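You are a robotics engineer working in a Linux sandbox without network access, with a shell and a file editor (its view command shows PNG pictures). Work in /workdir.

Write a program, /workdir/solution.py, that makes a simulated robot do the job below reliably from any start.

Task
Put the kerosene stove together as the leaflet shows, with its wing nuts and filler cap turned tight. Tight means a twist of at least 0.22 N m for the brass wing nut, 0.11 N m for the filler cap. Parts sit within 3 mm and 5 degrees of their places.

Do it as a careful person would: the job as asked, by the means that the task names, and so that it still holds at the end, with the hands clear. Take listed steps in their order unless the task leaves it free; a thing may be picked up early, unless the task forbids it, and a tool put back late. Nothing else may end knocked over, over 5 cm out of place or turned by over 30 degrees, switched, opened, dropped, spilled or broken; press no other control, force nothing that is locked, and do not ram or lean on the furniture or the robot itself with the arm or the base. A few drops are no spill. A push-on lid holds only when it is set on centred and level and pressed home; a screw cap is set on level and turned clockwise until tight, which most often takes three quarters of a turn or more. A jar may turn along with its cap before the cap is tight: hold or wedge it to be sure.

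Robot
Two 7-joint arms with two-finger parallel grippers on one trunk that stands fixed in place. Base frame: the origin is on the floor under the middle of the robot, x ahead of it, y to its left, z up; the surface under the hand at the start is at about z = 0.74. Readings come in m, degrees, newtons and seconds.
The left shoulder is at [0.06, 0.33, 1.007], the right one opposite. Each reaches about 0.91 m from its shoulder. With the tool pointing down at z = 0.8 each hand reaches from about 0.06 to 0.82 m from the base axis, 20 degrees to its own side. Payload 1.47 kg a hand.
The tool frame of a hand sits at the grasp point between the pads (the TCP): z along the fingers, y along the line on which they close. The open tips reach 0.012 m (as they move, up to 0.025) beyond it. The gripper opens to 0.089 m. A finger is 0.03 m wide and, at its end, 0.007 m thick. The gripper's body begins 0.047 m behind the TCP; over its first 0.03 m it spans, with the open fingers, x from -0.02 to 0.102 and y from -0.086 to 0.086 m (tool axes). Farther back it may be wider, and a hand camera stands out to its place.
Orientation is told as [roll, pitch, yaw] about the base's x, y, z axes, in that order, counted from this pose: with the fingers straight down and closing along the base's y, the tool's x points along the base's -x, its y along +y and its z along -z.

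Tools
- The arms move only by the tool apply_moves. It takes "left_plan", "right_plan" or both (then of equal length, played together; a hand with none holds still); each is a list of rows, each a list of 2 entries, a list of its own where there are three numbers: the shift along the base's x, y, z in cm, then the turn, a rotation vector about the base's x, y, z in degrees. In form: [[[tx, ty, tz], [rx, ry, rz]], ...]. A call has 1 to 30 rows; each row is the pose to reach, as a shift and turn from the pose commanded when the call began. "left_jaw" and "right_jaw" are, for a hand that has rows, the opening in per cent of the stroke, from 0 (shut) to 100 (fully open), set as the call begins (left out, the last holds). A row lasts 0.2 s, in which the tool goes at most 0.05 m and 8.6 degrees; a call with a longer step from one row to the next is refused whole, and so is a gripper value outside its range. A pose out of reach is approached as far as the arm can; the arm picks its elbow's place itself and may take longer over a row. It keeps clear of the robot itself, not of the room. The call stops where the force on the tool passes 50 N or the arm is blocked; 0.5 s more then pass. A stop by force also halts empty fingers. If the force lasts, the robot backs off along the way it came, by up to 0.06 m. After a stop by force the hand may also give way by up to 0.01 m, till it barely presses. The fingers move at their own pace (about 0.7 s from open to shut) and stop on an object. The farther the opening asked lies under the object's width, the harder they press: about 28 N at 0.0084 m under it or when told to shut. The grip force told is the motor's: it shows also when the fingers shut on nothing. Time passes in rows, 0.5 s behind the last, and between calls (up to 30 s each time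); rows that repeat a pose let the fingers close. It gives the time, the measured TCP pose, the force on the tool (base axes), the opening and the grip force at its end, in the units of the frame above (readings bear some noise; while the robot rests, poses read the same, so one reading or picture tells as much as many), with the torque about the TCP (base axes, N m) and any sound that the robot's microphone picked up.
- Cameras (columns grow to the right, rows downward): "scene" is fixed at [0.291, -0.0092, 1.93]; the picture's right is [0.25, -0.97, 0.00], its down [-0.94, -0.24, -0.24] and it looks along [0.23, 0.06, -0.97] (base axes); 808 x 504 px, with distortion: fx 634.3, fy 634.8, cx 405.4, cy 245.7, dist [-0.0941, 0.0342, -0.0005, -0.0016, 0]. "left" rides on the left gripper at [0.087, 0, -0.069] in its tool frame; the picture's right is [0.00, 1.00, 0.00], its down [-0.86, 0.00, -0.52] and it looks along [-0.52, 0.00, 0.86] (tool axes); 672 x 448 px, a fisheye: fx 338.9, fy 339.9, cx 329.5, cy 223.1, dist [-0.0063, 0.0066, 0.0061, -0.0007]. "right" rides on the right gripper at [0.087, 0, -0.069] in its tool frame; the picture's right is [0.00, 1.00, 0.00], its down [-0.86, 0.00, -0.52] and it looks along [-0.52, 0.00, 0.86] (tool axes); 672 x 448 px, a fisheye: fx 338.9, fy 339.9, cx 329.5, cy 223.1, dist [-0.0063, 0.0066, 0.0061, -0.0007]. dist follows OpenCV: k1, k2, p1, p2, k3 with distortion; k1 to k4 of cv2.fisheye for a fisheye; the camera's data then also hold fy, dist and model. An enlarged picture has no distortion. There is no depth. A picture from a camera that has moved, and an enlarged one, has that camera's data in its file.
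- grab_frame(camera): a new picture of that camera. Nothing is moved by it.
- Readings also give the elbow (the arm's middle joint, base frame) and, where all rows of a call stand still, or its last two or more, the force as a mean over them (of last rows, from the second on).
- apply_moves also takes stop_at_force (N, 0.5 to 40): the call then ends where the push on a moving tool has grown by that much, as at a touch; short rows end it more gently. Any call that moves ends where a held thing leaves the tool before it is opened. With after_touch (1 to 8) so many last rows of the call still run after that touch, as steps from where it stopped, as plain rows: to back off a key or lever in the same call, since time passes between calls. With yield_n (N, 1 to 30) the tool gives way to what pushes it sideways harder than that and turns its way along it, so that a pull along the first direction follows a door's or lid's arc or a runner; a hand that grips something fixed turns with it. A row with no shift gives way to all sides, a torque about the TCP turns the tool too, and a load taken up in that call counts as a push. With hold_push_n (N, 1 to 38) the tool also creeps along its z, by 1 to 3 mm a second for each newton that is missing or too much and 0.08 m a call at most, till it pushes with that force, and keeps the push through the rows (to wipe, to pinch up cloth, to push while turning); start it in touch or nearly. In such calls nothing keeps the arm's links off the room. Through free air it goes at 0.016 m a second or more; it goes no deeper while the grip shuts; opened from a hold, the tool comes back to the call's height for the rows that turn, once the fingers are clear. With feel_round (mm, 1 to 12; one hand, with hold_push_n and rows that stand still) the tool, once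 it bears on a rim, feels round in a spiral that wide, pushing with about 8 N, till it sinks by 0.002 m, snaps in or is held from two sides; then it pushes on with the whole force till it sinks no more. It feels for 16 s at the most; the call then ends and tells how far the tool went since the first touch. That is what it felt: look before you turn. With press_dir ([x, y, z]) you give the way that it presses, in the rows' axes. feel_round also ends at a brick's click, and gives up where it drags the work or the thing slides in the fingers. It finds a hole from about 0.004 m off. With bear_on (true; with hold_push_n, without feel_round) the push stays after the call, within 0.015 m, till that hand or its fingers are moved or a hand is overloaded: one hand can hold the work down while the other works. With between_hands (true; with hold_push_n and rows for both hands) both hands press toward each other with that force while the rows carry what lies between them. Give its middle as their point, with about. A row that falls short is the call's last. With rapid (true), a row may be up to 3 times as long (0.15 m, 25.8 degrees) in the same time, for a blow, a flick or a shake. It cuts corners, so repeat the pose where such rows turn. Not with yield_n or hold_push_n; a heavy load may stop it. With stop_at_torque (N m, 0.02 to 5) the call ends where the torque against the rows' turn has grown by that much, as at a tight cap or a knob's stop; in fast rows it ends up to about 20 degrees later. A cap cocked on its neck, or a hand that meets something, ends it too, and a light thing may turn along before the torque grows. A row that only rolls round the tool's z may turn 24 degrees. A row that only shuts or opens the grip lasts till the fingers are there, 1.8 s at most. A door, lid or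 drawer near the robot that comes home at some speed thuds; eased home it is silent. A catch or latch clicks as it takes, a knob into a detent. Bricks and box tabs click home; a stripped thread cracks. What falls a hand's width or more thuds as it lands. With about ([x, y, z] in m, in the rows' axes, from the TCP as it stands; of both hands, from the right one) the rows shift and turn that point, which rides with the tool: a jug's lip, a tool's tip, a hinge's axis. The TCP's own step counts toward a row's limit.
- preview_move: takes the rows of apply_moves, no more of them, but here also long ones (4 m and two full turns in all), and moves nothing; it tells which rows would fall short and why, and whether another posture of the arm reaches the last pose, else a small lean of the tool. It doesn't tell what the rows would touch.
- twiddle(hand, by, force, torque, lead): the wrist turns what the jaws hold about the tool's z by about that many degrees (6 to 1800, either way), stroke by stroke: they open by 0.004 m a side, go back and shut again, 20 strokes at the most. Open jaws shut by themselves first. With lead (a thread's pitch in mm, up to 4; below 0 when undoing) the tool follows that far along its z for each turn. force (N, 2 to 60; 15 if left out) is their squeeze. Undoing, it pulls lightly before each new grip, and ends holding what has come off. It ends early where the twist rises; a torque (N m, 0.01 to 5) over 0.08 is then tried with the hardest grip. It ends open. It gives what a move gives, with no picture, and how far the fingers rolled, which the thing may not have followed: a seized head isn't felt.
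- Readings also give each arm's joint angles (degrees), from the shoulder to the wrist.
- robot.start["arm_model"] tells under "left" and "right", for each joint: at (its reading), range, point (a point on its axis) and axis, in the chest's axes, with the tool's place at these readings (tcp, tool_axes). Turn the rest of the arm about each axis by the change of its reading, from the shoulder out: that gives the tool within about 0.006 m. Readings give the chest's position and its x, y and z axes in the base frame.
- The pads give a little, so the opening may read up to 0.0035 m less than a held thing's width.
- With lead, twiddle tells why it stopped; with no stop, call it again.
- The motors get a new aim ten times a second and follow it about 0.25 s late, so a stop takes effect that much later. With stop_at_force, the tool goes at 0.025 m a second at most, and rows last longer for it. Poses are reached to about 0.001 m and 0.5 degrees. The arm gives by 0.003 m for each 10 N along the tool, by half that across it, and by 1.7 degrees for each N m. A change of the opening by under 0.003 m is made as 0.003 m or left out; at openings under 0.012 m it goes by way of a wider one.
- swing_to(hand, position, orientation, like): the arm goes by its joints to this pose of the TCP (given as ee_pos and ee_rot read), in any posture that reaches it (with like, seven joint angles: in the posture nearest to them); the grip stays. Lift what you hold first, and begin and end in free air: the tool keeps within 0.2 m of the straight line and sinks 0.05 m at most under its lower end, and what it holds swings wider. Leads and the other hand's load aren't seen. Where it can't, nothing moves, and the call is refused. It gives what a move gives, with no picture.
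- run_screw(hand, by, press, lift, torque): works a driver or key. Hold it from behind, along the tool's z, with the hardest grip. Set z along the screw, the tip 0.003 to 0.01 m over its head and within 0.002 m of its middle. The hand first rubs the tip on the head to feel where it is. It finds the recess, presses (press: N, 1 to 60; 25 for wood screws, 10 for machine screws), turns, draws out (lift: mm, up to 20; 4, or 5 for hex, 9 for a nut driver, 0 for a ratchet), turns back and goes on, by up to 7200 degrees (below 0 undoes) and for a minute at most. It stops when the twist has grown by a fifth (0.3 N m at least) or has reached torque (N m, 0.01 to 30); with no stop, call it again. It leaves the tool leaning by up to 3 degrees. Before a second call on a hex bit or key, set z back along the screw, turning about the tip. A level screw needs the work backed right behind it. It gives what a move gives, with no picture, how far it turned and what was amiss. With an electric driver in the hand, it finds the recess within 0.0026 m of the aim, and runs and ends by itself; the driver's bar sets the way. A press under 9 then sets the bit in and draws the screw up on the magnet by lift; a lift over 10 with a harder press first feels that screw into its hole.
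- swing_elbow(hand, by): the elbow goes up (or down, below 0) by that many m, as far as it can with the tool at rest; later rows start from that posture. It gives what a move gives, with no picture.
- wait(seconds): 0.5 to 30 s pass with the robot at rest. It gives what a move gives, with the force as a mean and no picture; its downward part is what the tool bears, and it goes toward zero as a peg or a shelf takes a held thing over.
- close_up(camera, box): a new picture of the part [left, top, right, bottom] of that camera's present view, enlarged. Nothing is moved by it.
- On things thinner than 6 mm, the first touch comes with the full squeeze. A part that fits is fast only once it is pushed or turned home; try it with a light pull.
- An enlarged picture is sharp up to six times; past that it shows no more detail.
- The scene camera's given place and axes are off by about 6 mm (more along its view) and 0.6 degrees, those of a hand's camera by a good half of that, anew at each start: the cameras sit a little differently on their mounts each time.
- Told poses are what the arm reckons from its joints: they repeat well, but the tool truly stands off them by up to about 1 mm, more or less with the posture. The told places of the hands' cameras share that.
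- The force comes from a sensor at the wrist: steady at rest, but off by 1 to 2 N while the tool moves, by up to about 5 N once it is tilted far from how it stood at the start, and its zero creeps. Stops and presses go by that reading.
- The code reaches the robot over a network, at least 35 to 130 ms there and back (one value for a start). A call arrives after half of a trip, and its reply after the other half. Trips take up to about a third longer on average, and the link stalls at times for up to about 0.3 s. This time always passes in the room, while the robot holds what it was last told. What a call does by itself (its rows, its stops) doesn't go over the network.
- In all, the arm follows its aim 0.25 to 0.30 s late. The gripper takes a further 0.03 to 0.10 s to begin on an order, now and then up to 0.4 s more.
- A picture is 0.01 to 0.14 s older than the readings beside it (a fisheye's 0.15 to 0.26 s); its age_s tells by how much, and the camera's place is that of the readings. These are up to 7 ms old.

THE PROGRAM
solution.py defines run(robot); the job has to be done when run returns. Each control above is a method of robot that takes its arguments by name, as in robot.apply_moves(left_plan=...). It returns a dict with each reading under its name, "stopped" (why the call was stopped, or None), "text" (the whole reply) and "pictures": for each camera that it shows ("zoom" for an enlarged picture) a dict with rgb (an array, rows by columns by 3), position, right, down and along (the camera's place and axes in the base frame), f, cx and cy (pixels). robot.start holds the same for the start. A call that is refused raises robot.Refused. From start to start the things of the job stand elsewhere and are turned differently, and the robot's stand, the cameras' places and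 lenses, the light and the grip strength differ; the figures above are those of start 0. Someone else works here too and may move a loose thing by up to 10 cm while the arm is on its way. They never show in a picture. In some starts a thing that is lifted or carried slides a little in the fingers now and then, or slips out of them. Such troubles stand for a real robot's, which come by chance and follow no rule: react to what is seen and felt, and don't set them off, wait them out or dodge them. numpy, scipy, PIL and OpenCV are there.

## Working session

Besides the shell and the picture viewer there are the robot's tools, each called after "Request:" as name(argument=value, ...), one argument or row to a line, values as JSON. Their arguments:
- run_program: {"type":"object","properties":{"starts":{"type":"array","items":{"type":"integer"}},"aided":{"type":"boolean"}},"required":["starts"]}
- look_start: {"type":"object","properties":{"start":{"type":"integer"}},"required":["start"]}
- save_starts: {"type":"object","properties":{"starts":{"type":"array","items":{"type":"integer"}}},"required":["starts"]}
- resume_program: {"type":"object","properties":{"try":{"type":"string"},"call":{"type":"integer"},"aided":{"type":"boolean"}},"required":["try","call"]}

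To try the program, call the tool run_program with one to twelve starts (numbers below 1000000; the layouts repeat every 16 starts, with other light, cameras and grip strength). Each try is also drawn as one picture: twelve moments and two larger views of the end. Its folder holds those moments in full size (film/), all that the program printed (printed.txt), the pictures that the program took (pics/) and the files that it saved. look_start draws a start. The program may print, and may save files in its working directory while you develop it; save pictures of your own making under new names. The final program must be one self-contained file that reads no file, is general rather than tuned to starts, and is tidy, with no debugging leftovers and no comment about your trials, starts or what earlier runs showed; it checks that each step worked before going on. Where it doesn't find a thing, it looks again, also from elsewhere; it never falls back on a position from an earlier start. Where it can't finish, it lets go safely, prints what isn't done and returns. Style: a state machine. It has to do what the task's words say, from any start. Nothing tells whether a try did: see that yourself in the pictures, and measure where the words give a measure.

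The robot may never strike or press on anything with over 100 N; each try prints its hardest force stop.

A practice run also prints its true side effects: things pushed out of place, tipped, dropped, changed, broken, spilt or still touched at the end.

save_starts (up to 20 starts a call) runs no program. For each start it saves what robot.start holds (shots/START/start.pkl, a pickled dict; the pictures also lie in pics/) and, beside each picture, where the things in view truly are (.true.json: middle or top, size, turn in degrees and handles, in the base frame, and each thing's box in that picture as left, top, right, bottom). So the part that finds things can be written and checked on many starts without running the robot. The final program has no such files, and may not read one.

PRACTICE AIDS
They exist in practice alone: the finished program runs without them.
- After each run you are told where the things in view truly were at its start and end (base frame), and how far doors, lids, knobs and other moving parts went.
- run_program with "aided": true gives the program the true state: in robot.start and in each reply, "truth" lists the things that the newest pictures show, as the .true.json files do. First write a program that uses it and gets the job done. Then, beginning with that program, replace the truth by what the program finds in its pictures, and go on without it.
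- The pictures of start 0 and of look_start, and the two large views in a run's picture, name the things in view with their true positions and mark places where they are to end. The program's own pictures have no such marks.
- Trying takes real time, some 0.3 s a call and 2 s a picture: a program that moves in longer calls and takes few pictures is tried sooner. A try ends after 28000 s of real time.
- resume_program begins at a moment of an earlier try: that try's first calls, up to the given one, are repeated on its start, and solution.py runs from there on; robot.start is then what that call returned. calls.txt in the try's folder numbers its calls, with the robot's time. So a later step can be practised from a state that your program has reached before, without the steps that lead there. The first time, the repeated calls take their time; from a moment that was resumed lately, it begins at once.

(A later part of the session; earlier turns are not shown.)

```bash
cd /workdir && cat src/f_planner.py; cat dev/hooks.py
```

```text
# ---------------------------------------------------------------------------------------------- planning

POST_REACH = 0.66
LONGEST_DRAW = 0.06
STEEPEST = 62


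def drawn(start, goal):
    """The poses of a thing that is drawn along the table.

    A plate that is to be propped goes with its edge raised, and ends just over its prop.
    """
    knots = [goal] if lean(goal) < 4 else [propped(pose, bearing(goal[2]), slant - lean(pose))
                                           for pose, slant in ((start, 11), (goal, 11), (goal, lean(goal) + 0.6))]
    return np.vstack([straight(*leg, 5 * MM, 1.5) for leg in itertools.pairwise([start, *knots])])


@dataclass
class Errand:
    """A part's way to its seat or to another place on the table."""
    thing: Thing
    arm: Arm
    grip: Grip
    goal: np.ndarray
    seat: Seat
    effort: float


class Planner:
    """Chooses what to move next, with which hand and by which grip."""

    def __init__(self, bench):
        self.bench, self.arms = bench, bench.arms
        self.failures = []
        self.rack_home = None

    def effort(self, arm, poses, opening, lift, obstacles, steepest=STEEPEST):
        """What speaks against each pose of the hand and the way straight up from it: infinite where it can't be."""
        leans = tilt(poses)
        room = np.minimum(arm.room(poses), arm.room(shifted(poses, z=lift))) * (leans < steepest)
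        efforts = np.where(room > 0, np.maximum(0, 25 - room) / 10 + np.maximum(0, leans - 35) / 4, np.inf)
        gaps = np.where(room > 0, ROOMY, 0)
        for height in (0, 0.025, 0.05, 0.08, 0.11, 0.14, 0.17, 0.2):
            free = gaps > MM
            if free.any():
                gaps[free] = np.minimum(gaps[free], self.bench.clearance(shifted(poses[free], z=height), opening, obstacles))
        return efforts + np.where(gaps > MM, np.maximum(0, 8 * MM - gaps) / (4 * MM), np.inf)

    def effort_in_sight(self, arm, poses, opening, lift, obstacles):
        """The effort, and more where the camera of the lifted hand can't see its fingertips or their place below."""
        lifted = shifted(poses, z=lift)
        tips = carry(np.array([poses, lifted]), np.array([(0, -6, 15), (0, 6, 15)]) * MM)
        eyes = np.broadcast_to((lifted @ CAMERA)[:, None, :3, 3], tips.shape)
        blind = hidden(tips.reshape(-1, 3), eyes.reshape(-1, 3), obstacles).reshape(tips.shape[:3]).mean((0, 2))
        return self.effort(arm, poses, opening, lift, obstacles) + 2.5 * blind

    def doubt(self, thing, arm, holds):
        """What speaks against each hold because the hand has failed on the thing before, the more so with one like it."""
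        return sum(0.3 + 1.5 * (length(step_between(failed.grip.pose, holds)[1]) < 25)
                   for failed in self.failures if failed.thing is thing and failed.arm is arm)

    def errand(self, thing, goals=(), seat=ON_THE_TABLE, obstacles=None, grips=None):
        """The easiest way to pick a thing up and to put it at one of the goals, if there are any; or None."""
        grips, turns = (grips, [0]) if grips else (lie_of(thing).grips, lie_of(thing).turns)
        if obstacles is None:
            obstacles = self.bench.others(thing, *self.bench.contents(thing))
        best = Errand(thing, None, None, None, seat, np.inf)
        for grip, arm in itertools.product(grips, self.arms):
            holds = frame(yaw=np.array(turns)) @ grip.pose
            if best.effort <= grip.cost or (len(goals) and tilt(goals[0] @ holds).min() > STEEPEST):
                continue
            efforts = (grip.cost + self.doubt(thing, arm, holds)
                       + self.effort_in_sight(arm, thing.pose @ holds, grip.opening, grip.lift, obstacles))
            known, options = {}, []
            for index in np.argsort(efforts):
                if efforts[index] >= min([best.effort] + [option.effort + 0.5 for option in options]):
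                    break
                there = [0.0]
                if len(goals):
                    poses = shifted(goals @ holds[index], z=seat.rest)
                    keys = [tuple(np.round(pose, 4).flat) for pose in poses]
                    if any(key not in known for key in keys):
                        lift = seat.hover * MM - seat.rest
                        known.update(zip(keys, self.effort_in_sight(arm, poses, grip.release, lift, obstacles)))
                    there = [known[key] for key in keys]
                goal = goals[np.argmin(there)] if len(goals) else None
                options.append(Errand(thing, arm, grip.turned(turns[index]), goal, seat, efforts[index] + min(there)))
            options = sorted((option for option in options if option.effort < best.effort), key=lambda option: option.effort)
            best = next((option for option in options[:2] if not len(goals) or self.has_paths(option, obstacles)), best)
        return best if best.arm else None

    def has_paths(self, errand, obstacles):
        arm, grip = errand.arm, errand.grip
        load = Load(errand.thing, inverse(grip.pose), grip)
        obstacles = obstacles + [other.hand(other.rest_pose, STROKE) for other in self.arms if other is not arm]
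        above = shifted(errand.thing.pose @ grip.pose, z=grip.lift)
        there = shifted(errand.goal @ grip.pose, z=errand.seat.hover * MM)
        legs = [(arm.rest_pose, above, grip.opening, None)]
        if not grip.draws:
            legs.append((above, there, grip.width, load))
        return all(self.bench.route(arm, np.array(ends), lambda poses: self.bench.clearance(poses, opening, obstacles, held))
                   is not None for *ends, opening, held in legs)

    def onward(self, thing, seat, obstacles=None):
        """The errand that takes a thing to the seat or, if it has fallen over, sets it on its foot; or None."""
        lie = lie_of(thing)
        obstacles = self.bench.others(thing) if obstacles is None else obstacles
        if lie.righted:
            goals = thing.spot @ frame((0, 0, 2 * MM), yaw=np.arange(0, 360, 30)) @ resting(thing.kind, lie.righted)
            roomy = all(other.distance(carry(goals[::3], thing.shape.skin)).min() > 4 * MM for other in obstacles)
            return self.errand(thing, goals, obstacles=obstacles) if roomy else None
        if lie.drop:
            seat = replace(seat, drop=lie.drop, inside=lie.drop + 3.5)
        return self.errand(thing, self.bench.tank.pose @ seat.pose(np.array(seat.yaws)), seat, obstacles)

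    def next_errand(self, seat):
        """The errand that fills the seat, or one that has to come before it."""
        parts = sorted(self.bench.loose(seat.kind), key=lambda part: part.standing)
        first = seat.kind == "plate" and (self.clear_under_plate(seat) or self.prop(parts[0], seat))
        if first:
            return first
        errands = filter(None, (self.onward(part, seat) for part in parts))
        errand = next(errands, None) if seat.kind == "wick" else min(errands, key=lambda e: e.effort, default=None)
        for part in parts:
            errand = errand or (self.errand(part) and self.relay(part, seat)) or self.uncover(part)
        if not errand:
            raise Trouble(f"no hand can bring the {seat.kind} to its place")
        return errand

    def spots(self, thing, kept_free=()):
        """Free places for the thing on the table, the best first: with room round them, and off the tank."""
        outlines = [footprint(other) for other in self.bench.others(thing, *self.bench.holders)]
        radius, here, rated = length(thing.at(laid_down(thing)).skin[:, :2]).max(), thing.spot[:3, 3], []
        for spot in itertools.product(span(0.2, 0.8, 0.0125), span(-0.55, 0.65, 0.0125), [TABLE]):
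            overhang = radius + outside(self.bench.outline, spot)
            if overhang < 0.4 * radius and length(spot - here) > 0.015:
                room = min([outside(outline, spot) for outline in outlines]
                           + [outside(outline, spot) - 0.025 for outline in kept_free]) - radius
                farthest = max(length(arm.shoulder[:2] - spot[:2]) for arm in self.arms)
                if room > 8 * MM:
                    room = min(room, length(spot - self.bench.tank.position) - 0.17 - radius, 0.06)
                    rated.append((0.15 * farthest + 2 * max(0, overhang) - room, spot))
        chosen = []
        for _, spot in sorted(rated):
            if all(length(other - spot) > 0.045 for other in chosen):
                chosen.append(np.array(spot))
        return chosen[:24]

    def relay(self, thing, seat=None, kept_free=(), helps=bool):
        """An errand that puts the thing where it helps, and is easy to pick up again and to take to the seat; or None."""
        obstacles = self.bench.others(thing)
        for spot in self.spots(thing, kept_free):
            goals = frame(spot, yaw=np.arange(0, 360, 30)) @ laid_down(thing)
            if not helps(thing.at(goals[0])) or not self.errand(thing, goals):
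                continue
            moved = [thing.at(goal) for goal in (goals[:1] if thing.standing and not thing.shape.period else goals)]
            later = [self.onward(there, seat, obstacles) if seat else self.errand(there, obstacles=obstacles)
                     for there in moved]
            efforts = np.resize([errand.effort if errand else np.inf for errand in later], len(goals))
            for tolerance in (0.5, 2, 5):
                usable = goals[efforts < efforts.min() + tolerance]
                errand = len(usable) and self.errand(thing, usable)
                if errand:
                    return errand
        return None

    def clear_away(self, blockers, outline):
        """An errand toward having the blockers out of the outline, or None."""
        if not all(lie_of(blocker).grips for blocker in blockers):
            return None
        first = next(filter(self.errand, blockers), None)
        return self.relay(first, kept_free=[outline]) if first else self.uncover(blockers[0])

    def fetch_tank_near(self):
        """An errand toward having all three posts within reach of an upright hand, or None.

        The tank is drawn by its foremost stub, and may swing round behind it.
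        """
        tank = self.bench.tank
        middle = tank.position[:2]
        posts, stubs = (np.array(list(spots)) @ tank.pose[:2, :2].T * MM for spots in (POSTS, HANDLES))

        def farthest(shift):
            return np.min([length(middle + posts + shift - arm.shoulder[:2]) for arm in self.arms], 0).max()

        if farthest(0) < POST_REACH + (12 if self.bench.contents(tank) else 4) * MM:
            return None
        outlines = {thing: footprint(thing) for thing in self.bench.others(tank, *self.bench.holders)}
        base, options = footprint(tank), []
        for shift in np.array(list(itertools.product(span(-0.2, 0.04, 0.01), span(-0.16, 0.16, 0.01)))):
            if POST_REACH - 0.03 < farthest(shift) < POST_REACH and outside(self.bench.outline, middle + shift) < -0.035:
                lead = int(np.argmax(stubs @ shift))
                swing = (unit(stubs[lead]) - unit(shift)) * min(0.4 * length(shift), 0.06)
                end = hull(np.vstack([base + shift, base + shift + swing]))
                swept = hull(np.vstack([base, end]))
                blockers = [thing for thing, outline in outlines.items()
                            if gap(swept, outline) < 6 * MM or gap(end, outline) < min(0.03, gap(base, outline))]
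                cost = length(shift) + length(swing) + sum(0.02 + 3 * thing.shape.reach for thing in blockers)
                options.append((cost, shift, lead, swept, blockers))
        for _, shift, lead, swept, blockers in sorted(options, key=lambda option: option[0])[:12]:
            if not blockers:
                goal = shifted(tank.pose, *shift / math.ceil(length(shift) / LONGEST_DRAW))
                grips = [replace(grip, cost=grip.cost + 3 - 3 * abs(dot((tank.pose @ grip.pose)[:2, 1], unit(shift))))
                         for grip in handle_grips(list(HANDLES)[lead])]
                errand = self.errand(tank, goal[None], obstacles=self.bench.others(tank), grips=grips)
            else:
                errand = self.clear_away(blockers, swept)
            if errand:
                return errand
        return None

    def clear_under_plate(self, seat):
        """An errand that moves a nut or the pan ring from where the seated plate would bar the way to it, or None."""
        plate = Thing("plate", SHAPES["plate"], self.bench.tank.pose @ seat.pose())
        for part in self.bench.loose("nut") + self.bench.loose("pan ring"):
            now = self.errand(part)
            then = self.errand(part, obstacles=[plate, *self.bench.others(part, *self.bench.all("plate"))])
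            if now and (not then or then.effort > now.effort + 1):
                errand = self.relay(part)
                if errand:
                    return errand
        return None

    def in_the_way(self, thing, goal):
        """What the thing would meet when drawn to the goal; it may come to lie on the rack."""
        skins = carry(drawn(thing.pose, goal)[::-3], thing.shape.skin)
        margins = {other: -4 * MM if other.kind == "rack" else other.distance(thing.skin, 7 * MM).min() - MM
                   for other in self.bench.others(thing, *self.bench.holders)}
        return [other for other, margin in margins.items() if other.distance(skins, 0.01).min() < margin]

    def prop(self, plate, seat):
        """An errand toward having the plate's edge up on the rack, so that a finger gets under it; or None.

        Lying flat, the plate is held by the very fingertips alone, which is only tried once this way has failed.
        """
        if not lie_of(plate).on_table or sum(errand.thing is plate for errand in self.failures) % 5 >= 3:
            return None
        options = []
        for rack, heading in itertools.product(self.bench.all("rack"), range(0, 360, 6)):
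            beyond = np.r_[polar(0.22, heading), 0] * (1, 0.6, 0)
            rest = np.clip(beyond, *rack.shape.bounds)
            spot, far = carry(rack.pose, rest + np.outer((0.099, 0.19), unit(beyond - rest)))
            edge = bearing(spot - far) - bearing(plate.pose[:3, 0])
            goal = propped(shifted(plate.pose, *(spot - plate.position)[:2]), edge, 7.7)
            if outside(self.bench.outline, far) < 0:
                options.append((self.in_the_way(plate, goal), length(spot - plate.position), edge, goal))
        for blockers, _, edge, goal in sorted(options, key=lambda option: (len(option[0]), option[1])):
            movable = all(lie_of(blocker).grips for blocker in blockers)
            if movable and self.onward(plate.at(goal), seat, self.bench.others(plate, *blockers)):
                errand = (self.clear_away(blockers, footprint(plate, plate.at(goal))) if blockers
                          else self.errand(plate, goal[None], grips=[grip.turned(edge) for grip in RIM_GRIPS]))
                if errand:
                    return errand
        return None

    def uncover(self, part):
        """An errand that moves one of the neighbours away which keep the hands from a part, or None."""
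        outline, now = footprint(part), self.errand(part)
        neighbours = sorted(self.bench.others(part, self.bench.tank, *self.bench.holders),
                            key=lambda thing: gap(footprint(thing), outline))[:3]

        def easier(*obstacles):
            then = self.errand(part, obstacles=list(obstacles))
            return then and (not now or then.effort < now.effort - 1)

        for blockers in (*itertools.permutations(neighbours, 1), *itertools.permutations(neighbours, 2)):
            rest = self.bench.others(part, *blockers, *sum(map(self.bench.contents, blockers), []))
            first, helps = blockers[0], functools.partial(easier, *rest)
            if helps() and not helps(first):
                errand = self.nudge(first, part, helps) if first.kind == "rack" else self.relay(first, helps=helps)
                if errand:
                    return errand
        return None

    def nudge(self, rack, part, helps):
        """An errand that slides the rack a little from its own place, so that the part beside it can be picked up."""
        if self.rack_home is None:
            self.rack_home = rack.pose
        options = []
        for x, y, yaw in itertools.product((0, -20, 20, -35, 35), (0, -12, 12, -24, 24, -36, 36), (0, -10, 10)):
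            moved = rack.at(self.rack_home @ frame((x * MM, y * MM, 0), yaw=yaw))
            on_table = outside(self.bench.outline, moved.position) < -8 * MM
            room = min(gap(footprint(moved), footprint(part)), 0.04)
            if math.hypot(x, y) < 41 and on_table and room > gap(footprint(rack), footprint(part)) + 5 * MM:
                options.append((0.3 * MM * (math.hypot(x, y) + abs(yaw)) - room, moved))
        for _, moved in sorted(options, key=lambda option: option[0]):
            if not self.in_the_way(rack, moved.pose) and helps(moved):
                errand = self.errand(rack, moved.pose[None], grips=RACK_GRIPS)
                if errand:
                    return errand
        return None

    def set_down(self, arm):
        """An errand that puts what the hand holds on a free place of the table, or None."""
        thing, obstacles = arm.load.thing, self.bench.others(arm.load.thing)
        for spot in self.spots(thing):
            goals = frame(spot, yaw=np.array(ANY_TURN)) @ laid_down(thing)
            efforts = self.effort(arm, goals @ inverse(arm.load.pose), arm.load.grip.release, arm.load.grip.lift, obstacles)
            if efforts.min() < np.inf:
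                return Errand(thing, arm, arm.load.grip, goals[np.argmin(efforts)], ON_THE_TABLE, efforts.min())
        return None

    def turning_room(self, thing, point, thread):
        """The hand that can turn farthest with its TCP at the point, with the highest and the lowest free yaw."""
        arcs = []
        for arm in self.arms:
            yaws = bearing(point - arm.shoulder) + 180 + np.arange(-145, 146, 5)
            efforts = self.effort(arm, tool_pose(point, yaw=yaws), thread.wide * MM, 0.02, self.bench.others(thing))
            for free, run in itertools.groupby(zip(yaws, efforts), lambda entry: entry[1] < 4):
                run = np.array(list(run))
                if free:
                    arcs.append((min(np.ptp(run[:, 0]), 250) - 10 * run[:, 1].mean(), arm, run[-1, 0], run[0, 0]))
        _, arm, high, low = max(arcs, key=lambda arc: arc[0], default=(0, None, 0, 0))
        if high - low < (195 if thread.winged else 30):
            raise Trouble(f"no hand has room to turn the {thing.kind}")
        excess = max(0, high - low - 220) / 2
        return arm, high - excess, low + excess


# ---- development hooks
import pickle as _pk, time as _time, sys as _sys, os as _os, builtins as _bi, traceback as _tb
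np.set_printoptions(precision=4,suppress=True,linewidth=170)
_log=open('log.txt','w',buffering=1); _n=[0]; _t0=_time.time(); _B=[None]
def log(*a): _bi.print(*a,file=_log)
def print(*a):
    log('>>',*a)
    if not a[0].startswith('Done'): _bi.print(f'#{_n[0]}',*a)
def mm(p): return (np.asarray(p)*1000).round(1)
_call=Link.call
def _f(v,d=1,k=1): return ','.join(f'{x*k:.{d}f}' for x in v)
def _logged(self,control,**k):
    r=_call(self,control,**k); _n[0]+=1
    if control in('grab_frame','close_up'): return r
    side='left' if 'left_plan' in k or k.get('hand')=='left' else 'right' if 'right_plan' in k or k.get('hand')=='right' else getattr(self,'side','left'); self.side=side
    g=lambda n:r.get(f'{side}_{n}')
    opts=' '.join(f"{a.split('_')[-1]}={b:.3g}" if isinstance(b,float) else f"{a.split('_')[-1]}={b}" for a,b in k.items() if 'plan' not in a and a not in('like','position','orientation','hand'))
    st=(r['stopped'] or ''); st=st.split('): ')[-1][:26] if st else ''
    log(f"#{_n[0]} t{r['time']:.0f} {side[0]}{len(k.get(side+'_plan',[])) or control} {opts} P{_f(g('ee_pos'),1,1000)} R{_f(g('ee_rot'))} F{_f(g('ft_force'))} T{_f(g('wrist_torque'),2)} w{g('width')*1000:.1f}/{g('grip_force'):.0f} {st}",*['SOUND '+l[:90] for l in r['text'].splitlines() if any(w in l.lower() for w in ('sound','heard','thud','crack','click','microph'))],'| q',_f(g('joint angles'),0))
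    return r
Link.call=_logged
def overlay(name,v,things,others=(),scale=1):
    im=cv2.resize(v.rgb,None,fx=scale,fy=scale,interpolation=cv2.INTER_CUBIC)
    for t in things:
        e=v.visible_edges(t,[o for o in others if o is not t])
        for u in v.project(carry(t.pose,e[:,:3])): cv2.circle(im,tuple((((u+0.5)*scale-0.5)*16).round().astype(int).tolist()),12,(0,255,255),-1,cv2.LINE_AA,4)
    cv2.imwrite(f'o{_n[0]:04d}_{name.replace(" ","_")}.jpg',im[...,::-1])
class _P(_pk.Pickler):
    def persistent_id(s,o):
        if isinstance(o,type) and globals().get(o.__name__) is o and o.__module__==Link.__module__: return ('c',o.__name__)
        if isinstance(o,Shape):
            for k,v in SHAPES.items():
                if v is o: return ('s',k)
        if isinstance(o,Seat) and o in LEAFLET+[ON_THE_TABLE]: return ('l',(LEAFLET+[ON_THE_TABLE]).index(o))
        if o is s.robot: return ('r',0)
        if isinstance(o,np.ndarray) and o.size>50000: return ('n',0)
class _U(_pk.Unpickler):
    def persistent_load(s,p): return globals()[p[1]] if p[0]=='c' else SHAPES[p[1]] if p[0]=='s' else (LEAFLET+[ON_THE_TABLE])[p[1]] if p[0]=='l' else None if p[0]=='n' else s.robot
def save(b,name):
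    with open(f'{name}.pkl','wb') as f:
        p=_P(f); p.robot=b.link.robot; p.dump((b,_n[0]))
def restore(path,robot):
    u=_U(open('/workdir/runs/'+path+'.pkl','rb')); u.robot=robot
    b,_n[0]=u.load(); b.link.readings.update(robot.start); _B[0]=b
    for a in b.arms:
        if length(a.aim[:3,3]-a.pose[:3,3])>0.003: log('REPLAY DIVERGED',desc(a.aim),desc(a.pose)); a.aim=a.pose
    return b
def desc(p): return f"[{_f(p[:3,3],1,1000)} | {_f(Rotation.from_matrix(p[:3,:3]).as_euler('xyz',degrees=True))}]"
Match.__repr__=lambda m:f'M({m.share:.2f},{m.count})'
def shot(a,name,half=0.045,z=0.02):
    v=a.look(carry(a.pose,np.array([[0,-half,z],[0,half,z]]))); cv2.imwrite(f's{_n[0]:04d}_{name}.jpg',v.rgb[...,::-1]); return v
def _state(name):
    f=getattr(Builder,name)
    def g(self):
        _B[0]=self; c=_time.process_time()
        if name=='plan': save(self,f'p{_n[0]:04d}')
        log('==',name,self.seats[0].kind if self.seats else '',f'real {_time.time()-_t0:.0f}')
        r=f(self); e=self.errand
        if name=='plan' and r is State.FETCH: log('  errand',e.thing.kind,e.arm.side,'seat' if e.seat is not ON_THE_TABLE else 'RELAY '+desc(e.goal),f'{e.effort:.1f}',_f(tool_angles(e.thing.pose@e.grip.pose),0),'->',_f(tool_angles(self.target@e.grip.pose),0),f'cpu {_time.process_time()-c:.0f}')
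        return r
    setattr(Builder,name,g)
for _s in State:
    if _s is not State.END: _state(_s.value)
_depth=[0]; _solve=solve; _x=[None]
def solve(*a):
    r=_solve(*a); _x[0]=r[0]; return r
def _traced(name):
    f=globals()[name]
    def g(thing,*a,**k):
        _depth[0]+=1
        try: r=f(thing,*a,**k)
        finally: _depth[0]-=1
        if not _depth[0]:
            who=_sys._getframe(1).f_code.co_name
            if who=='locate': who=_sys._getframe(2).f_code.co_name
            if name=='search': log('  search',who,thing,a[0].slant,[(round(s,2),desc(t.pose)) for s,t in r])
            elif name=='fit_mount': log('  mount',desc(r[0]),desc(r[1]),r[2])
            elif name=='wicks_in': log('  wicks',[_f(w.position[:2],0,1000) for w in r])
            else:
                views=a[1] if name=='best_fit' else [a[1]] if name=='search_stove' else [a[0]] if name=='find_held' else a[0]; d=step_between(thing.pose,r[0]); R=np.eye(3)
                if who=='look_at_load': R=views[0].hand.pose[:3,:3]
                log(f'  {name} {who} {thing.kind} {r[1]} d{_f(d[0]@R,1,1000)} r{_f(d[1]@R)} s{_x[0][6]*100:.1f}')
                if views and (who!='review' or r[1].share<SEEN): overlay(f'{who}_{thing.kind}',views[0],[thing.at(r[0])],[o for o in _B[0].bench.things if o is not thing and not(thing.kind==o.kind and thing.kind in('tank','rack','plate')) and not(thing.shape is not SHAPES[thing.kind] and o in _B[0].bench.holders)])
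        return r
    globals()[name]=g
for _s in ('fit','best_fit','fit_at_rest','find_askew','find_near','find_lie','find_held','search_stove','search','fit_mount','wicks_in'): _traced(_s)
```

```bash
cd /workdir && sed -n 1,341p src/a_geometry.py | sed -n '200,341p'; cat dev/held.py dev/st.py; cat dev/rv.py | head -70
```

```text
    def __init__(self, radii, heights, at=(0, 0)):
        shares = np.linspace(0, 1, 4 + int(abs(heights[1] - heights[0]) / 4))[:, None]
        self.radii = (radii[0] + (radii[1] - radii[0]) * shares) * MM
        self.heights = (heights[0] + (heights[1] - heights[0]) * shares) * MM
        self.slope = (radii[1] - radii[0]) / (heights[1] - heights[0])
        self.at = np.array(at) * MM

    def outline(self, eye):
        offset = eye[:2] - self.at
        cosine = (self.radii[0, 0] + self.slope * (eye[2] - self.heights[0, 0])) / max(length(offset), 1e-9)
        if abs(cosine) > 0.9:
            return np.zeros((0, 6))
        edges = []
        for side in (-1, 1):
            out = np.array(polar(1, bearing(offset) + side * math.degrees(math.acos(cosine))))
            tangent = np.tile(unit(np.r_[self.slope * out, 1]), (len(self.radii), 1))
            edges.append(np.hstack([self.at + self.radii * out, self.heights, tangent]))
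        return np.vstack(edges)


class Shoulder:
    """The round corner between two flanks, given by three points of the profile; it shows where it is the outline."""

    def __init__(self, *profile):
        self.slopes = np.diff(profile, axis=0)
        self.edge = circle(*profile[1])

    def outline(self, eye):
        sight = eye - self.edge[:, :3]
        outward = dot(unit(self.edge[:, :2]), sight[:, :2])
        below, above = (outward * rise - sight[:, 2] * run for run, rise in self.slopes)
        return self.edge[below * above < 0]


def lathe(*profile):
    """The flanks and shoulders of a round part, from its profile as pairs of radius and height."""
    flanks = [Flank((a[0], b[0]), (a[1] + 1, b[1] - 1)) for a, b in zip(profile, profile[1:]) if b[1] - a[1] > 5]
    return flanks + [Shoulder(*corner) for corner in zip(profile, profile[1:], profile[2:])]


class Shape:
    """Solids, for what a thing fills and hides, and edges, for what a camera sees of it.

    It looks the same again after a turn about z by its period; a round shape has none. It is found by its heart.
    """

    def __init__(self, solids, edges=(), flanks=(), period=None, step=7 * MM, heart=None):
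        self.solids, self.flanks, self.period = solids, flanks, period
        self.edges = np.vstack([np.zeros((0, 6)), *edges])
        self.skin = np.vstack([solid.skin(step) for solid in solids])
        self.radius = length(self.skin[:, :2]).max()
        self.bounds = self.skin.min(0), self.skin.max(0)
        self.middle = np.mean(self.bounds, 0)
        self.heart = np.array([0, 0, heart or self.middle[2]])
        self.reach = length(self.skin - self.middle).max()


@dataclass(eq=False)
class Thing:
    kind: str
    shape: Shape
    pose: np.ndarray

    @property
    def position(self):
        return self.pose[:3, 3]

    @property
    def middle(self):
        return self.pose[:3, :3] @ self.shape.middle + self.position

    @property
    def standing(self):
        return lean(self.pose) < 45

    @property
    def spot(self):
        """The level frame on the table under the heart; a lying thing's top points along its x."""
        heart = self.pose[:3, :3] @ self.shape.heart + self.position
        return frame((*heart[:2], TABLE), yaw=bearing(self.pose[:3, 2 if abs(self.pose[2, 2]) < 0.9 else 0]))

    @property
    def top(self):
        return self.pose[:3, 2] * self.shape.bounds[1][2] + self.position

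    @property
    def skin(self):
        return carry(self.pose, self.shape.skin)

    @property
    def edges(self):
        return carry(self.pose, self.shape.edges[:, :3])

    def at(self, pose):
        return Thing(self.kind, self.shape, pose)

    def extent(self, margin):
        """The lowest and the highest corner of an upright box round the thing."""
        half = np.abs(self.pose[:3, :3]) @ (self.shape.bounds[1] - self.shape.middle) + margin
        return self.middle - half, self.middle + half

    def distance(self, points, within=0.05):
        """How far the points are from the thing, told up to a limit."""
        local = (points - self.position) @ self.pose[:3, :3]
        near = ((local > self.shape.bounds[0] - within) & (local < self.shape.bounds[1] + within)).all(-1)
        distances = np.full(near.shape, within)
        if near.any():
            local = local[near]
            distances[near] = np.minimum(within, np.min([solid.distance(local) for solid in self.shape.solids], 0))
        return distances

    def hides(self, points, rays, reach):
        inward = inverse(self.pose)
        points, rays = carry(inward, points), rays @ inward[:3, :3].T
        return np.any([solid.hides(points, rays, reach) for solid in self.shape.solids], 0)

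    def joined(self, parts):
        """The thing with the parts on it, as one thing to look at."""
        parts = [part.at(inverse(self.pose) @ part.pose) for part in parts]
        shape = copy.copy(self.shape)
        shape.solids = shape.solids + parts
        shape.edges = np.vstack([shape.edges] + [
            np.hstack([part.edges, part.shape.edges[:, 3:] @ part.pose[:3, :3].T]) for part in parts])
        return Thing(self.kind, shape, self.pose)


def overlaps(thing, others):
    """Whether the thing reaches into one of the others, or is one of them seen twice."""
    return any(other.distance(thing.skin).min() < -4 * MM
               or (other.kind == thing.kind and length(other.middle - thing.middle) < 8 * MM) for other in others)


def hidden(points, eyes, blockers):
    """Whether one of the blockers stands between each point and its eye."""
    points, eyes = np.broadcast_arrays(points, eyes)
    rays, reach, blocked = unit(eyes - points), length(eyes - points), np.zeros(len(points), bool)
    for blocker in blockers:
        along = np.clip(dot(blocker.middle - points, rays), 0, reach)
        near = ~blocked & (length(points + along[:, None] * rays - blocker.middle) < 1.2 * blocker.shape.reach)
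        if near.any():
            blocked[near] = blocker.hides(points[near], rays[near], reach[near])
    return blocked
# find_held on the logged in-hand views, old against new
from rv import *
import warnings; warnings.simplefilter('ignore')
import pickle as _pk, lib
class U(_pk.Unpickler):
    def persistent_load(s,p): return getattr(lib,p[1]) if p[0]=='c' else SHAPES[p[1]] if p[0]=='s' else (LEAFLET+[ON_THE_TABLE])[p[1]] if p[0]=='l' else None
def bench(R,n): return U(open([p for p in sorted(glob.glob(R.d+'/p0*.pkl')) if int(p[-8:-4])<=n][-1],'rb')).load()[0]
# planner state of a run, offline
import sys,glob,pickle,os
from mock import *
import lib
from top import top,mont
class U(pickle.Unpickler):
    def persistent_load(s,p): return getattr(lib,p[1]) if p[0]=='c' else SHAPES[p[1]] if p[0]=='s' else (LEAFLET+[ON_THE_TABLE])[p[1]] if p[0]=='l' else None
def state(run,call=9999):
    f=[f for f in sorted(glob.glob(f'/workdir/runs/{run}/p0*.pkl')) if int(os.path.basename(f)[1:5])<=call][-1]
    b=U(open(f,'rb')).load()[0]
    for a in b.arms: put(b,a,a.rest_pose)
    for a in b.arms: a.__dict__.setdefault('strength',28)
    b.planner.__dict__.setdefault('rack_home',None)
    return b
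# views of a run, by call number, rebuilt from its log and pics
import sys, json, glob, re, os, pickle
sys.path.insert(0,'/workdir/dev')
from lib import *
from PIL import Image
from mont import mont
np.set_printoptions(precision=2,suppress=True,linewidth=170)
def desc(p): return f"[{(p[:3,3]*1000).round(1)} | {Rotation.from_matrix(p[:3,:3]).as_euler('xyz',degrees=True).round(1)}]"
def pose_of(t):
    a,b=t.split('|'); return frame(np.array(a.split(','),float)/1000,*np.array(b.split(','),float))
class Run:
    def __init__(s,name):
        s.d=d='/workdir/runs/'+name; s.log=open(d+'/log.txt').read().splitlines()
        calls=[int(l.split()[0]) for l in open(d+'/calls.txt') if l.split()[-1] in('grab_frame','close_up')]
        files=[f[:-4] for f in sorted(glob.glob(d+('/kept' if os.path.isdir(d+'/kept') else '/pics')+'/*.png'),key=lambda f:int(os.path.basename(f).split('_')[0])) if not os.path.basename(f).startswith('000_')]
        s.files=dict(zip(calls,files)); s.calls=calls; s.moves=[]; s.mounts={}; side=None
        for l in s.log:
            m=re.match(r'#(\d+) t\d+ ([lr])\S* .*?P(\S+) R(\S+) .* w([\d.]+)/',l)
            if m: side=m[2]; s.moves.append((int(m[1]),side,tool_pose(np.array(m[3].split(','),float)/1000,*np.array(m[4].split(','),float)),float(m[5])/1000))
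            m=re.match(r'\s*mount \[(.*?)\] \[(.*?)\]',l)
            if m: s.mounts[side]=pose_of(m[2]); s.tank=pose_of(m[1])
        s.white={}
        if len(calls)>=10:
            for k,cs in (('l',calls[:5]),('r',calls[5:10])): s.white[k]=table_colour([s.view(c) for c in cs])
    def view(s,n):
        f=s.files[n]; j=json.load(open(f+'.json')); j['rgb']=np.array(Image.open(f+'.png').convert('RGB')); j.setdefault('f',j.get('fx'))
        _,side,pose,w=[m for m in s.moves if m[0]<n][-1]
        return View(j,Thing('hand',hand_shape(w),pose),s.mounts.get(side,np.eye(4)),s.white.get(side))
    def survey(s): return [s.view(c) for c in s.calls[:10]]
def draw(v,things,others=(),scale=1):
    im=cv2.resize(v.rgb,None,fx=scale,fy=scale,interpolation=cv2.INTER_CUBIC)
    for t in things:
        e=v.visible_edges(t,[o for o in others if o is not t])
        for u in v.project(carry(t.pose,e[:,:3])): cv2.circle(im,tuple((((u+0.5)*scale-0.5)*16).round().astype(int).tolist()),18,(0,255,255),-1,cv2.LINE_AA,4)
    return im
```

```bash
cd /workdir && python dev/ins.py plate runs/045_* runs/046_* 2>&1 | cut -c1-230 | head -60
```

```text
045_76 #382 plate  s(.70,185)1.1,-0.3/0.3 l(.75,188)-0.1,0.1,-0.7/0.0,0.2,0.3 l(.81,201)0.1,-0.0,-0.9/-0.2,-0.1,0.1 g(.87,79)-0.1,0.5 | n 1 dP [ -0.3  -0.3 -17.1] dF 0.2 dT 0.06 
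045_77 #436 plate  s(.71,207)0.8,0.2/-0.2 l(.67,173)0.3,0.3,-0.6/-0.1,-0.5,0.2 l(.77,201)0.3,0.3,-1.3/-0.2,0.2,0.2 g(.84,84)-1.1,0.6 | n 1 dP [  1.    0.1 -18.3] dF 0.2 dT 0.01 
045_78 #471 plate  s(.69,205)-0.1,0.5/-0.3 l(.64,157)0.2,0.3,0.1/0.6,-0.1,0.2 l(.72,163)0.2,-0.4,-1.1/-0.7,-0.8,-0.5 g(.53,49)1.2,-0.1 | n 1 dP [ -1.1  -0.2 -16.9] dF 0.1 dT 0.03 
045_79 #367 plate  s(.77,211)1.0,-0.1/0.1 l(.79,154)0.9,0.5,0.1/0.7,-0.3,-0.4 l(.83,158)0.9,-0.0,-1.6/-0.2,-0.7,0.3 g(.74,32)1.0,-0.3 | n 1 dP [ -0.4  -0.4 -16.9] dF 1.3 dT 0.21 
045_80 #380 plate  s(.58,124)1.2,-0.3/0.5 l(.54,100)0.5,-0.1,2.3/-1.0,-0.7,-0.5 l(.82,162)0.6,-0.4,5.4/-1.8,0.0,-0.2 g(.64,45)-0.6,0.2 | n 1 dP [ -0.3  -0.3 -17. ] dF 0.2 dT 0.05 
045_81 #389 plate  s(.66,187)-0.2,-0.1/0.1 l(.81,151)0.2,-0.1,-0.1/0.0,-0.4,-0.1 g(.81,39)-0.9,1.8 | n 3 dP [  1.4  -1.1 -14.8] dF -0.3 dT 0.05 
045_83 #400 plate  s(.82,199)-1.7,1.3/0.3 l(.80,255)0.4,-0.4,-0.3/-0.1,-0.3,-0.2 l(.80,255)0.5,-0.5,-0.4/-0.1,-0.3,-0.2 g(.80,36)0.8,-0.6 | n 1 dP [ -0.3   0.8 -26.2] dF 1.1 dT 0.22 
045_84 #393 plate  s(.86,206)0.2,-0.2/0.4 l(.79,158)-0.4,-0.3,-0.2/-0.3,-0.4,0.3 l(.79,157)-0.5,-0.3,-0.2/-0.3,-0.3,0.3 g(.96,69)0.5,-1.0 | n 5 dP [ -1.1   1.  -17.5] dF 0.5 dT 0.04 
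045_85 #412 plate  s(.64,238)-1.0,0.6/-0.3 l(.76,188)0.5,-0.6,-0.8/-0.4,-0.1,-0.3 l(.75,186)0.6,-0.6,-0.9/-0.4,-0.1,-0.3 g(.65,76)0.0,-0.4 | n 1 dP [  0.1   0.4 -16.8] dF 0.2 dT 0.05 
045_86 #519 plate  s(.76,184)-0.5,-0.2/0.1 l(.53,114)1.2,0.2,0.0/0.3,0.1,0.3 l(.69,153)1.5,-0.3,4.7/-1.3,-1.4,-0.4 g(.83,35)0.1,-0.8 | n 1 dP [  0.    0.  -18.2] dF 0.4 dT 0.01 
046_88 #390 plate  s(.61,129)-0.0,0.4/-0.2 l(.87,162)0.2,-0.3,0.4/-0.5,0.2,0.4 g(.89,24)-0.3,-1.3 | n 1 dP [ -0.4   0.2 -17.6] dF -0.1 dT 0.05 
046_89 #365 plate  s(.66,221)0.8,1.0/0.6 l(.80,179)0.8,0.1,-0.6/0.4,0.1,0.2 g(.75,69)-0.5,0.6 | n 6 dP [  0.3  -2.3 -18. ] dF 0.9 dT 0.17 
046_91 #450 plate  s(.68,158)0.7,1.4/0.2 l(.80,160)0.0,0.3,-0.3/0.3,-0.2,0.3 g(.97,33)-0.4,-0.9 | n 1 dP [  0.   -0.4 -17.8] dF 0.3 dT 0.02 
046_93 #506 plate  s(.87,218)0.4,0.4/0.3 l(.81,145)0.6,-0.0,-0.4/0.0,-0.3,0.0 g(.79,37)0.2,-0.8 | n 1 dP [ -0.1   0.4 -18.2] dF -0.2 dT 0.04 
046_94 #406 plate  s(.87,206)0.2,-0.9/0.5 l(.82,158)0.4,0.2,-0.1/-0.0,-0.5,0.3 g(.90,18)-0.5,0.2 | n 1 dP [ -0.5   0.4 -17.1] dF 0.3 dT 0.04 
046_95 #388 plate  s(.71,196)0.3,0.2/0.4 l(.80,148)-0.7,0.3,0.2/0.0,-0.3,-0.5 g(.67,16)0.9,0.3 | n 1 dP [ -1.4   0.  -18.7] dF -0.6 dT 0.09 
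046_97 #429 plate  s(.78,255)0.8,1.4/0.2 l(.79,174)0.0,-0.5,-0.3/-0.4,0.2,-0.0 g(.83,80)-0.5,-1.9 | n 1 dP [  0.3  -0.3 -18. ] dF -0.1 dT 0.02 
046_98 #422 plate  s(.60,196)-0.4,1.0/0.7 l(.74,164)1.3,-0.9,0.4/-0.4,-0.5,0.6 g(.49,37)-2.0,1.0 | n 10 dP [  2.   -1.4 -17. ] dF 2.0 dT 0.41 
046_99 #443 plate  s(.54,150)-1.8,2.0/0.5 l(.76,174)0.5,-0.2,-0.6/-0.1,-0.2,0.2 g(.75,68)1.6,-0.3 | n 1 dP [  0.9   0.5 -17.9] dF -0.1 dT 0.03 
```

```bash
cd /workdir && python dev/ins.py 'chimney|wide' runs/046_* 2>&1 | cut -c1-200 | head -30; cat dev/ed.py; cat dev/e26.py
```

```text
046_88 #319 wide s s(.79,615)0.9,0.6/0.1 l(.92,167)0.3,0.6,0.5/-0.5,0.2,-0.0 g(.96,437)-0.5,-0.5 | n 1 dP [  0.1   0.3 -72.8] dF 0.1 dT 0.04 
046_88 #338 chimne s(.79,428)-0.3,-0.7/-0.1 l(.83,186)0.6,0.7,0.8/-0.8,0.1,0.0 g(.80,196)0.1,0.2 | n 1 dP [  0.   -0.5 -77.6] dF -0.1 dT 0.05 
046_89 #302 wide s s(.74,532)-0.2,0.5/-0.8 l(.84,151)-0.7,-0.8,0.4/0.3,-0.2,-0.0 g(.85,367)-0.3,-1.0 | n 1 dP [  0.7   0.4 -72.5] dF 0.2 dT 0.03 
046_89 #319 chimne s(.75,287)-0.5,1.0/0.4 l(.86,194)-1.1,0.1,0.5/-0.3,0.0,0.0 g(.86,154)-0.4,-0.7 | n 1 dP [  0.5  -0.5 -77.6] dF -0.1 dT 0.06 
046_91 #406 wide s s(.79,616)-0.6,1.2/0.2 l(.88,167)0.3,-0.1,0.3/0.2,-0.1,0.0 g(.88,356)-0.0,-0.8 | n 1 dP [  0.    0.3 -72.4] dF 0.2 dT 0.01 
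046_91 #423 chimne s(.73,378)0.2,0.5/0.1 l(.91,207)-0.6,-0.2,0.4/0.5,-0.0,0.0 g(.85,197)-0.8,0.2 | n 1 dP [ -0.1   0.  -78.1] dF 0.0 dT 0.04 
046_93 #379 wide s s(.76,629)-0.4,-1.7/-0.1 l(.88,169)0.4,0.5,0.2/-0.1,-0.0,-0.0 g(.91,378)0.6,2.0 | n 1 dP [  0.7  -0.5 -72.6] dF -0.1 dT 0.02 
046_93 #398 chimne s(.70,351)1.0,-1.3/0.1 l(.88,196)-0.7,0.9,0.7/-0.9,-0.0,-0.0 g(.88,183)-0.6,0.3 | n 1 dP [  0.3  -0.2 -78.3] dF -0.1 dT 0.03 
046_94 #330 wide s s(.78,612)0.9,0.1/-0.0 l(.87,166)0.2,0.1,-0.1/0.2,0.1,0.0 g(.92,408)-0.8,0.0 | n 1 dP [  0.4  -0.2 -72.8] dF -0.1 dT 0.06 
046_94 #347 chimne s(.70,281)-0.1,0.4/-0.3 l(.87,197)1.2,-0.5,0.4/0.5,0.1,-0.0 g(.73,166)-0.5,-0.2 | n 1 dP [ -0.2   0.2 -77.5] dF 0.2 dT 0.01 
046_95 #342 wide s s(.80,641)0.3,-1.6/-0.0 l(.83,158)-0.8,0.3,-0.3/0.1,-0.1,-0.0 g(.95,329)0.7,-0.1 | n 1 dP [  1.1  -0.6 -71.4] dF -0.3 dT 0.04 
046_95 #361 chimne s(.75,339)-0.1,1.3/-0.1 l(.88,198)0.6,0.7,2.1/-0.8,0.0,0.0 g(.82,205)-0.4,0.2 | n 1 dP [ -0.3   0.1 -78. ] dF 0.1 dT 0.05 
046_97 #368 wide s s(.71,553)0.2,-0.2/0.2 l(.93,178)-1.0,0.1,-0.1/-0.3,-0.1,0.0 g(.91,318)-0.1,-0.7 | n 1 dP [  0.1  -0.4 -72.1] dF -0.1 dT 0.09 
046_97 #385 chimne s(.71,314)0.1,-0.5/-0.1 l(.91,204)-0.2,1.1,0.6/-0.7,0.0,-0.0 g(.78,178)-0.2,0.4 | n 1 dP [ -0.1   0.3 -78.4] dF 0.0 dT 0.03 
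046_98 #361 wide s s(.74,560)0.8,1.0/-0.3 l(.84,157)1.2,0.4,0.4/0.1,0.3,0.0 g(.86,295)-0.6,-0.3 | n 1 dP [ -0.1   0.1 -72.5] dF -0.1 dT 0.04 
046_98 #380 chimne s(.70,275)1.1,1.8/-0.1 l(.85,194)-0.8,1.0,0.8/-0.5,-0.1,0.0 g(.78,139)-1.0,0.1 | n 1 dP [  0.2  -0.5 -77.4] dF 0.0 dT 0.01 
046_99 #397 wide s s(.74,484)2.0,-1.1/-0.2 l(.95,167)2.4,-0.8,1.0/0.5,-0.5,0.2 g(.93,229)-0.7,-1.0 | n 1 dP [  0.1   0.3 -72.5] dF -0.4 dT 0.03 
046_99 #416 chimne s(.73,361)-1.9,1.0/0.1 l(.85,191)0.4,-1.1,1.1/1.1,-0.0,0.0 g(.81,130)0.0,-0.4 | n 1 dP [  0.6   0.  -77.5] dF -0.2 dT 0.11 
def sub(path, old, new, count=1):
    path='/workdir/'+path
    s=open(path).read()
    assert s.count(old)>=1, (path, old[:70])
    assert count!=1 or s.count(old)==1, ('multi', path, old[:70])
    open(path,'w').write(s.replace(old,new))
def between(path, start, end, new):
    path='/workdir/'+path
    s=open(path).read()
    assert s.count(start)==1, ('start', s.count(start), start)
    i=s.index(start); j=s.index(end,i+1) if end else len(s)
    open(path,'w').write(s[:i]+new+s[j:])
G,P,V,A,B,L,T=('src/'+n+'.py' for n in 'a_geometry b_parts c_vision d_arm e_bench f_planner g_task'.split())

_next=Planner.next_errand; _fin=Builder.finish
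TODO={}
def next_errand(self,seat):
    for th in self.bench.loose(seat.kind):
        for slant in TODO.get(seat.kind,[])[:1]:
            if abs(slant-lean(th.pose))<100 and getattr(th,'laid',0)<1+(seat.kind=='cap') and all(getattr(o,'laid',0)==0 for o in self.bench.loose(seat.kind) if o is not th):
                for up in (0.005,0.015,0.028):
                    goals=np.array([frame(s+(0,0,up),yaw=y)@resting(th.kind,slant) for s in self.spots(th)[:3] for y in range(0,360,30)])
                    e=self.errand(th,goals)
                    if e: TODO[seat.kind].pop(0); th.laid=getattr(th,'laid',0)+1; log('LAY',th.kind,slant,up); return e
                if not getattr(th,'rel',0) and seat.kind!='wick':
                    th.rel=1; e=self.relay(th)
                    if e: return e
    if seat.kind=='wick':
        loose=self.bench.loose; self.bench.loose=lambda k:[t for t in loose(k) if not t.standing] or loose(k)
        try: return _next(self,seat)
        finally: del self.bench.loose
    return _next(self,seat)
Planner.next_errand=next_errand
_confirm=Builder.confirm
def confirm(self,thing):
    if self.lost: thing.laid=getattr(self.lost,'laid',0)
    return _confirm(self,thing)
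Builder.confirm=confirm
def finish(self):
    if self.seats and not any(a.load for a in self.arms):
        print('SKIP',self.seats[0].kind); k=self.seats[0].kind
        if self.missing(k): PARTS[k]-=1
        self.tick_off(); return State.PLAN
    return _fin(self)
Builder.finish=finish
Builder.tighten=lambda self:(self.tick_off(),State.PLAN)[1]
PATIENCE=6
import warnings; warnings.simplefilter('ignore')
def run(robot):
    TODO.update({'wick':[35],'cap':[85,165],'spreader':[88],'wide sleeve':[80],'nut':[88,85,88]})
    b=Builder(robot); b.seats=[LEAFLET[0],*LEAFLET[7:11],*LEAFLET[12:16]]; b.run()
```

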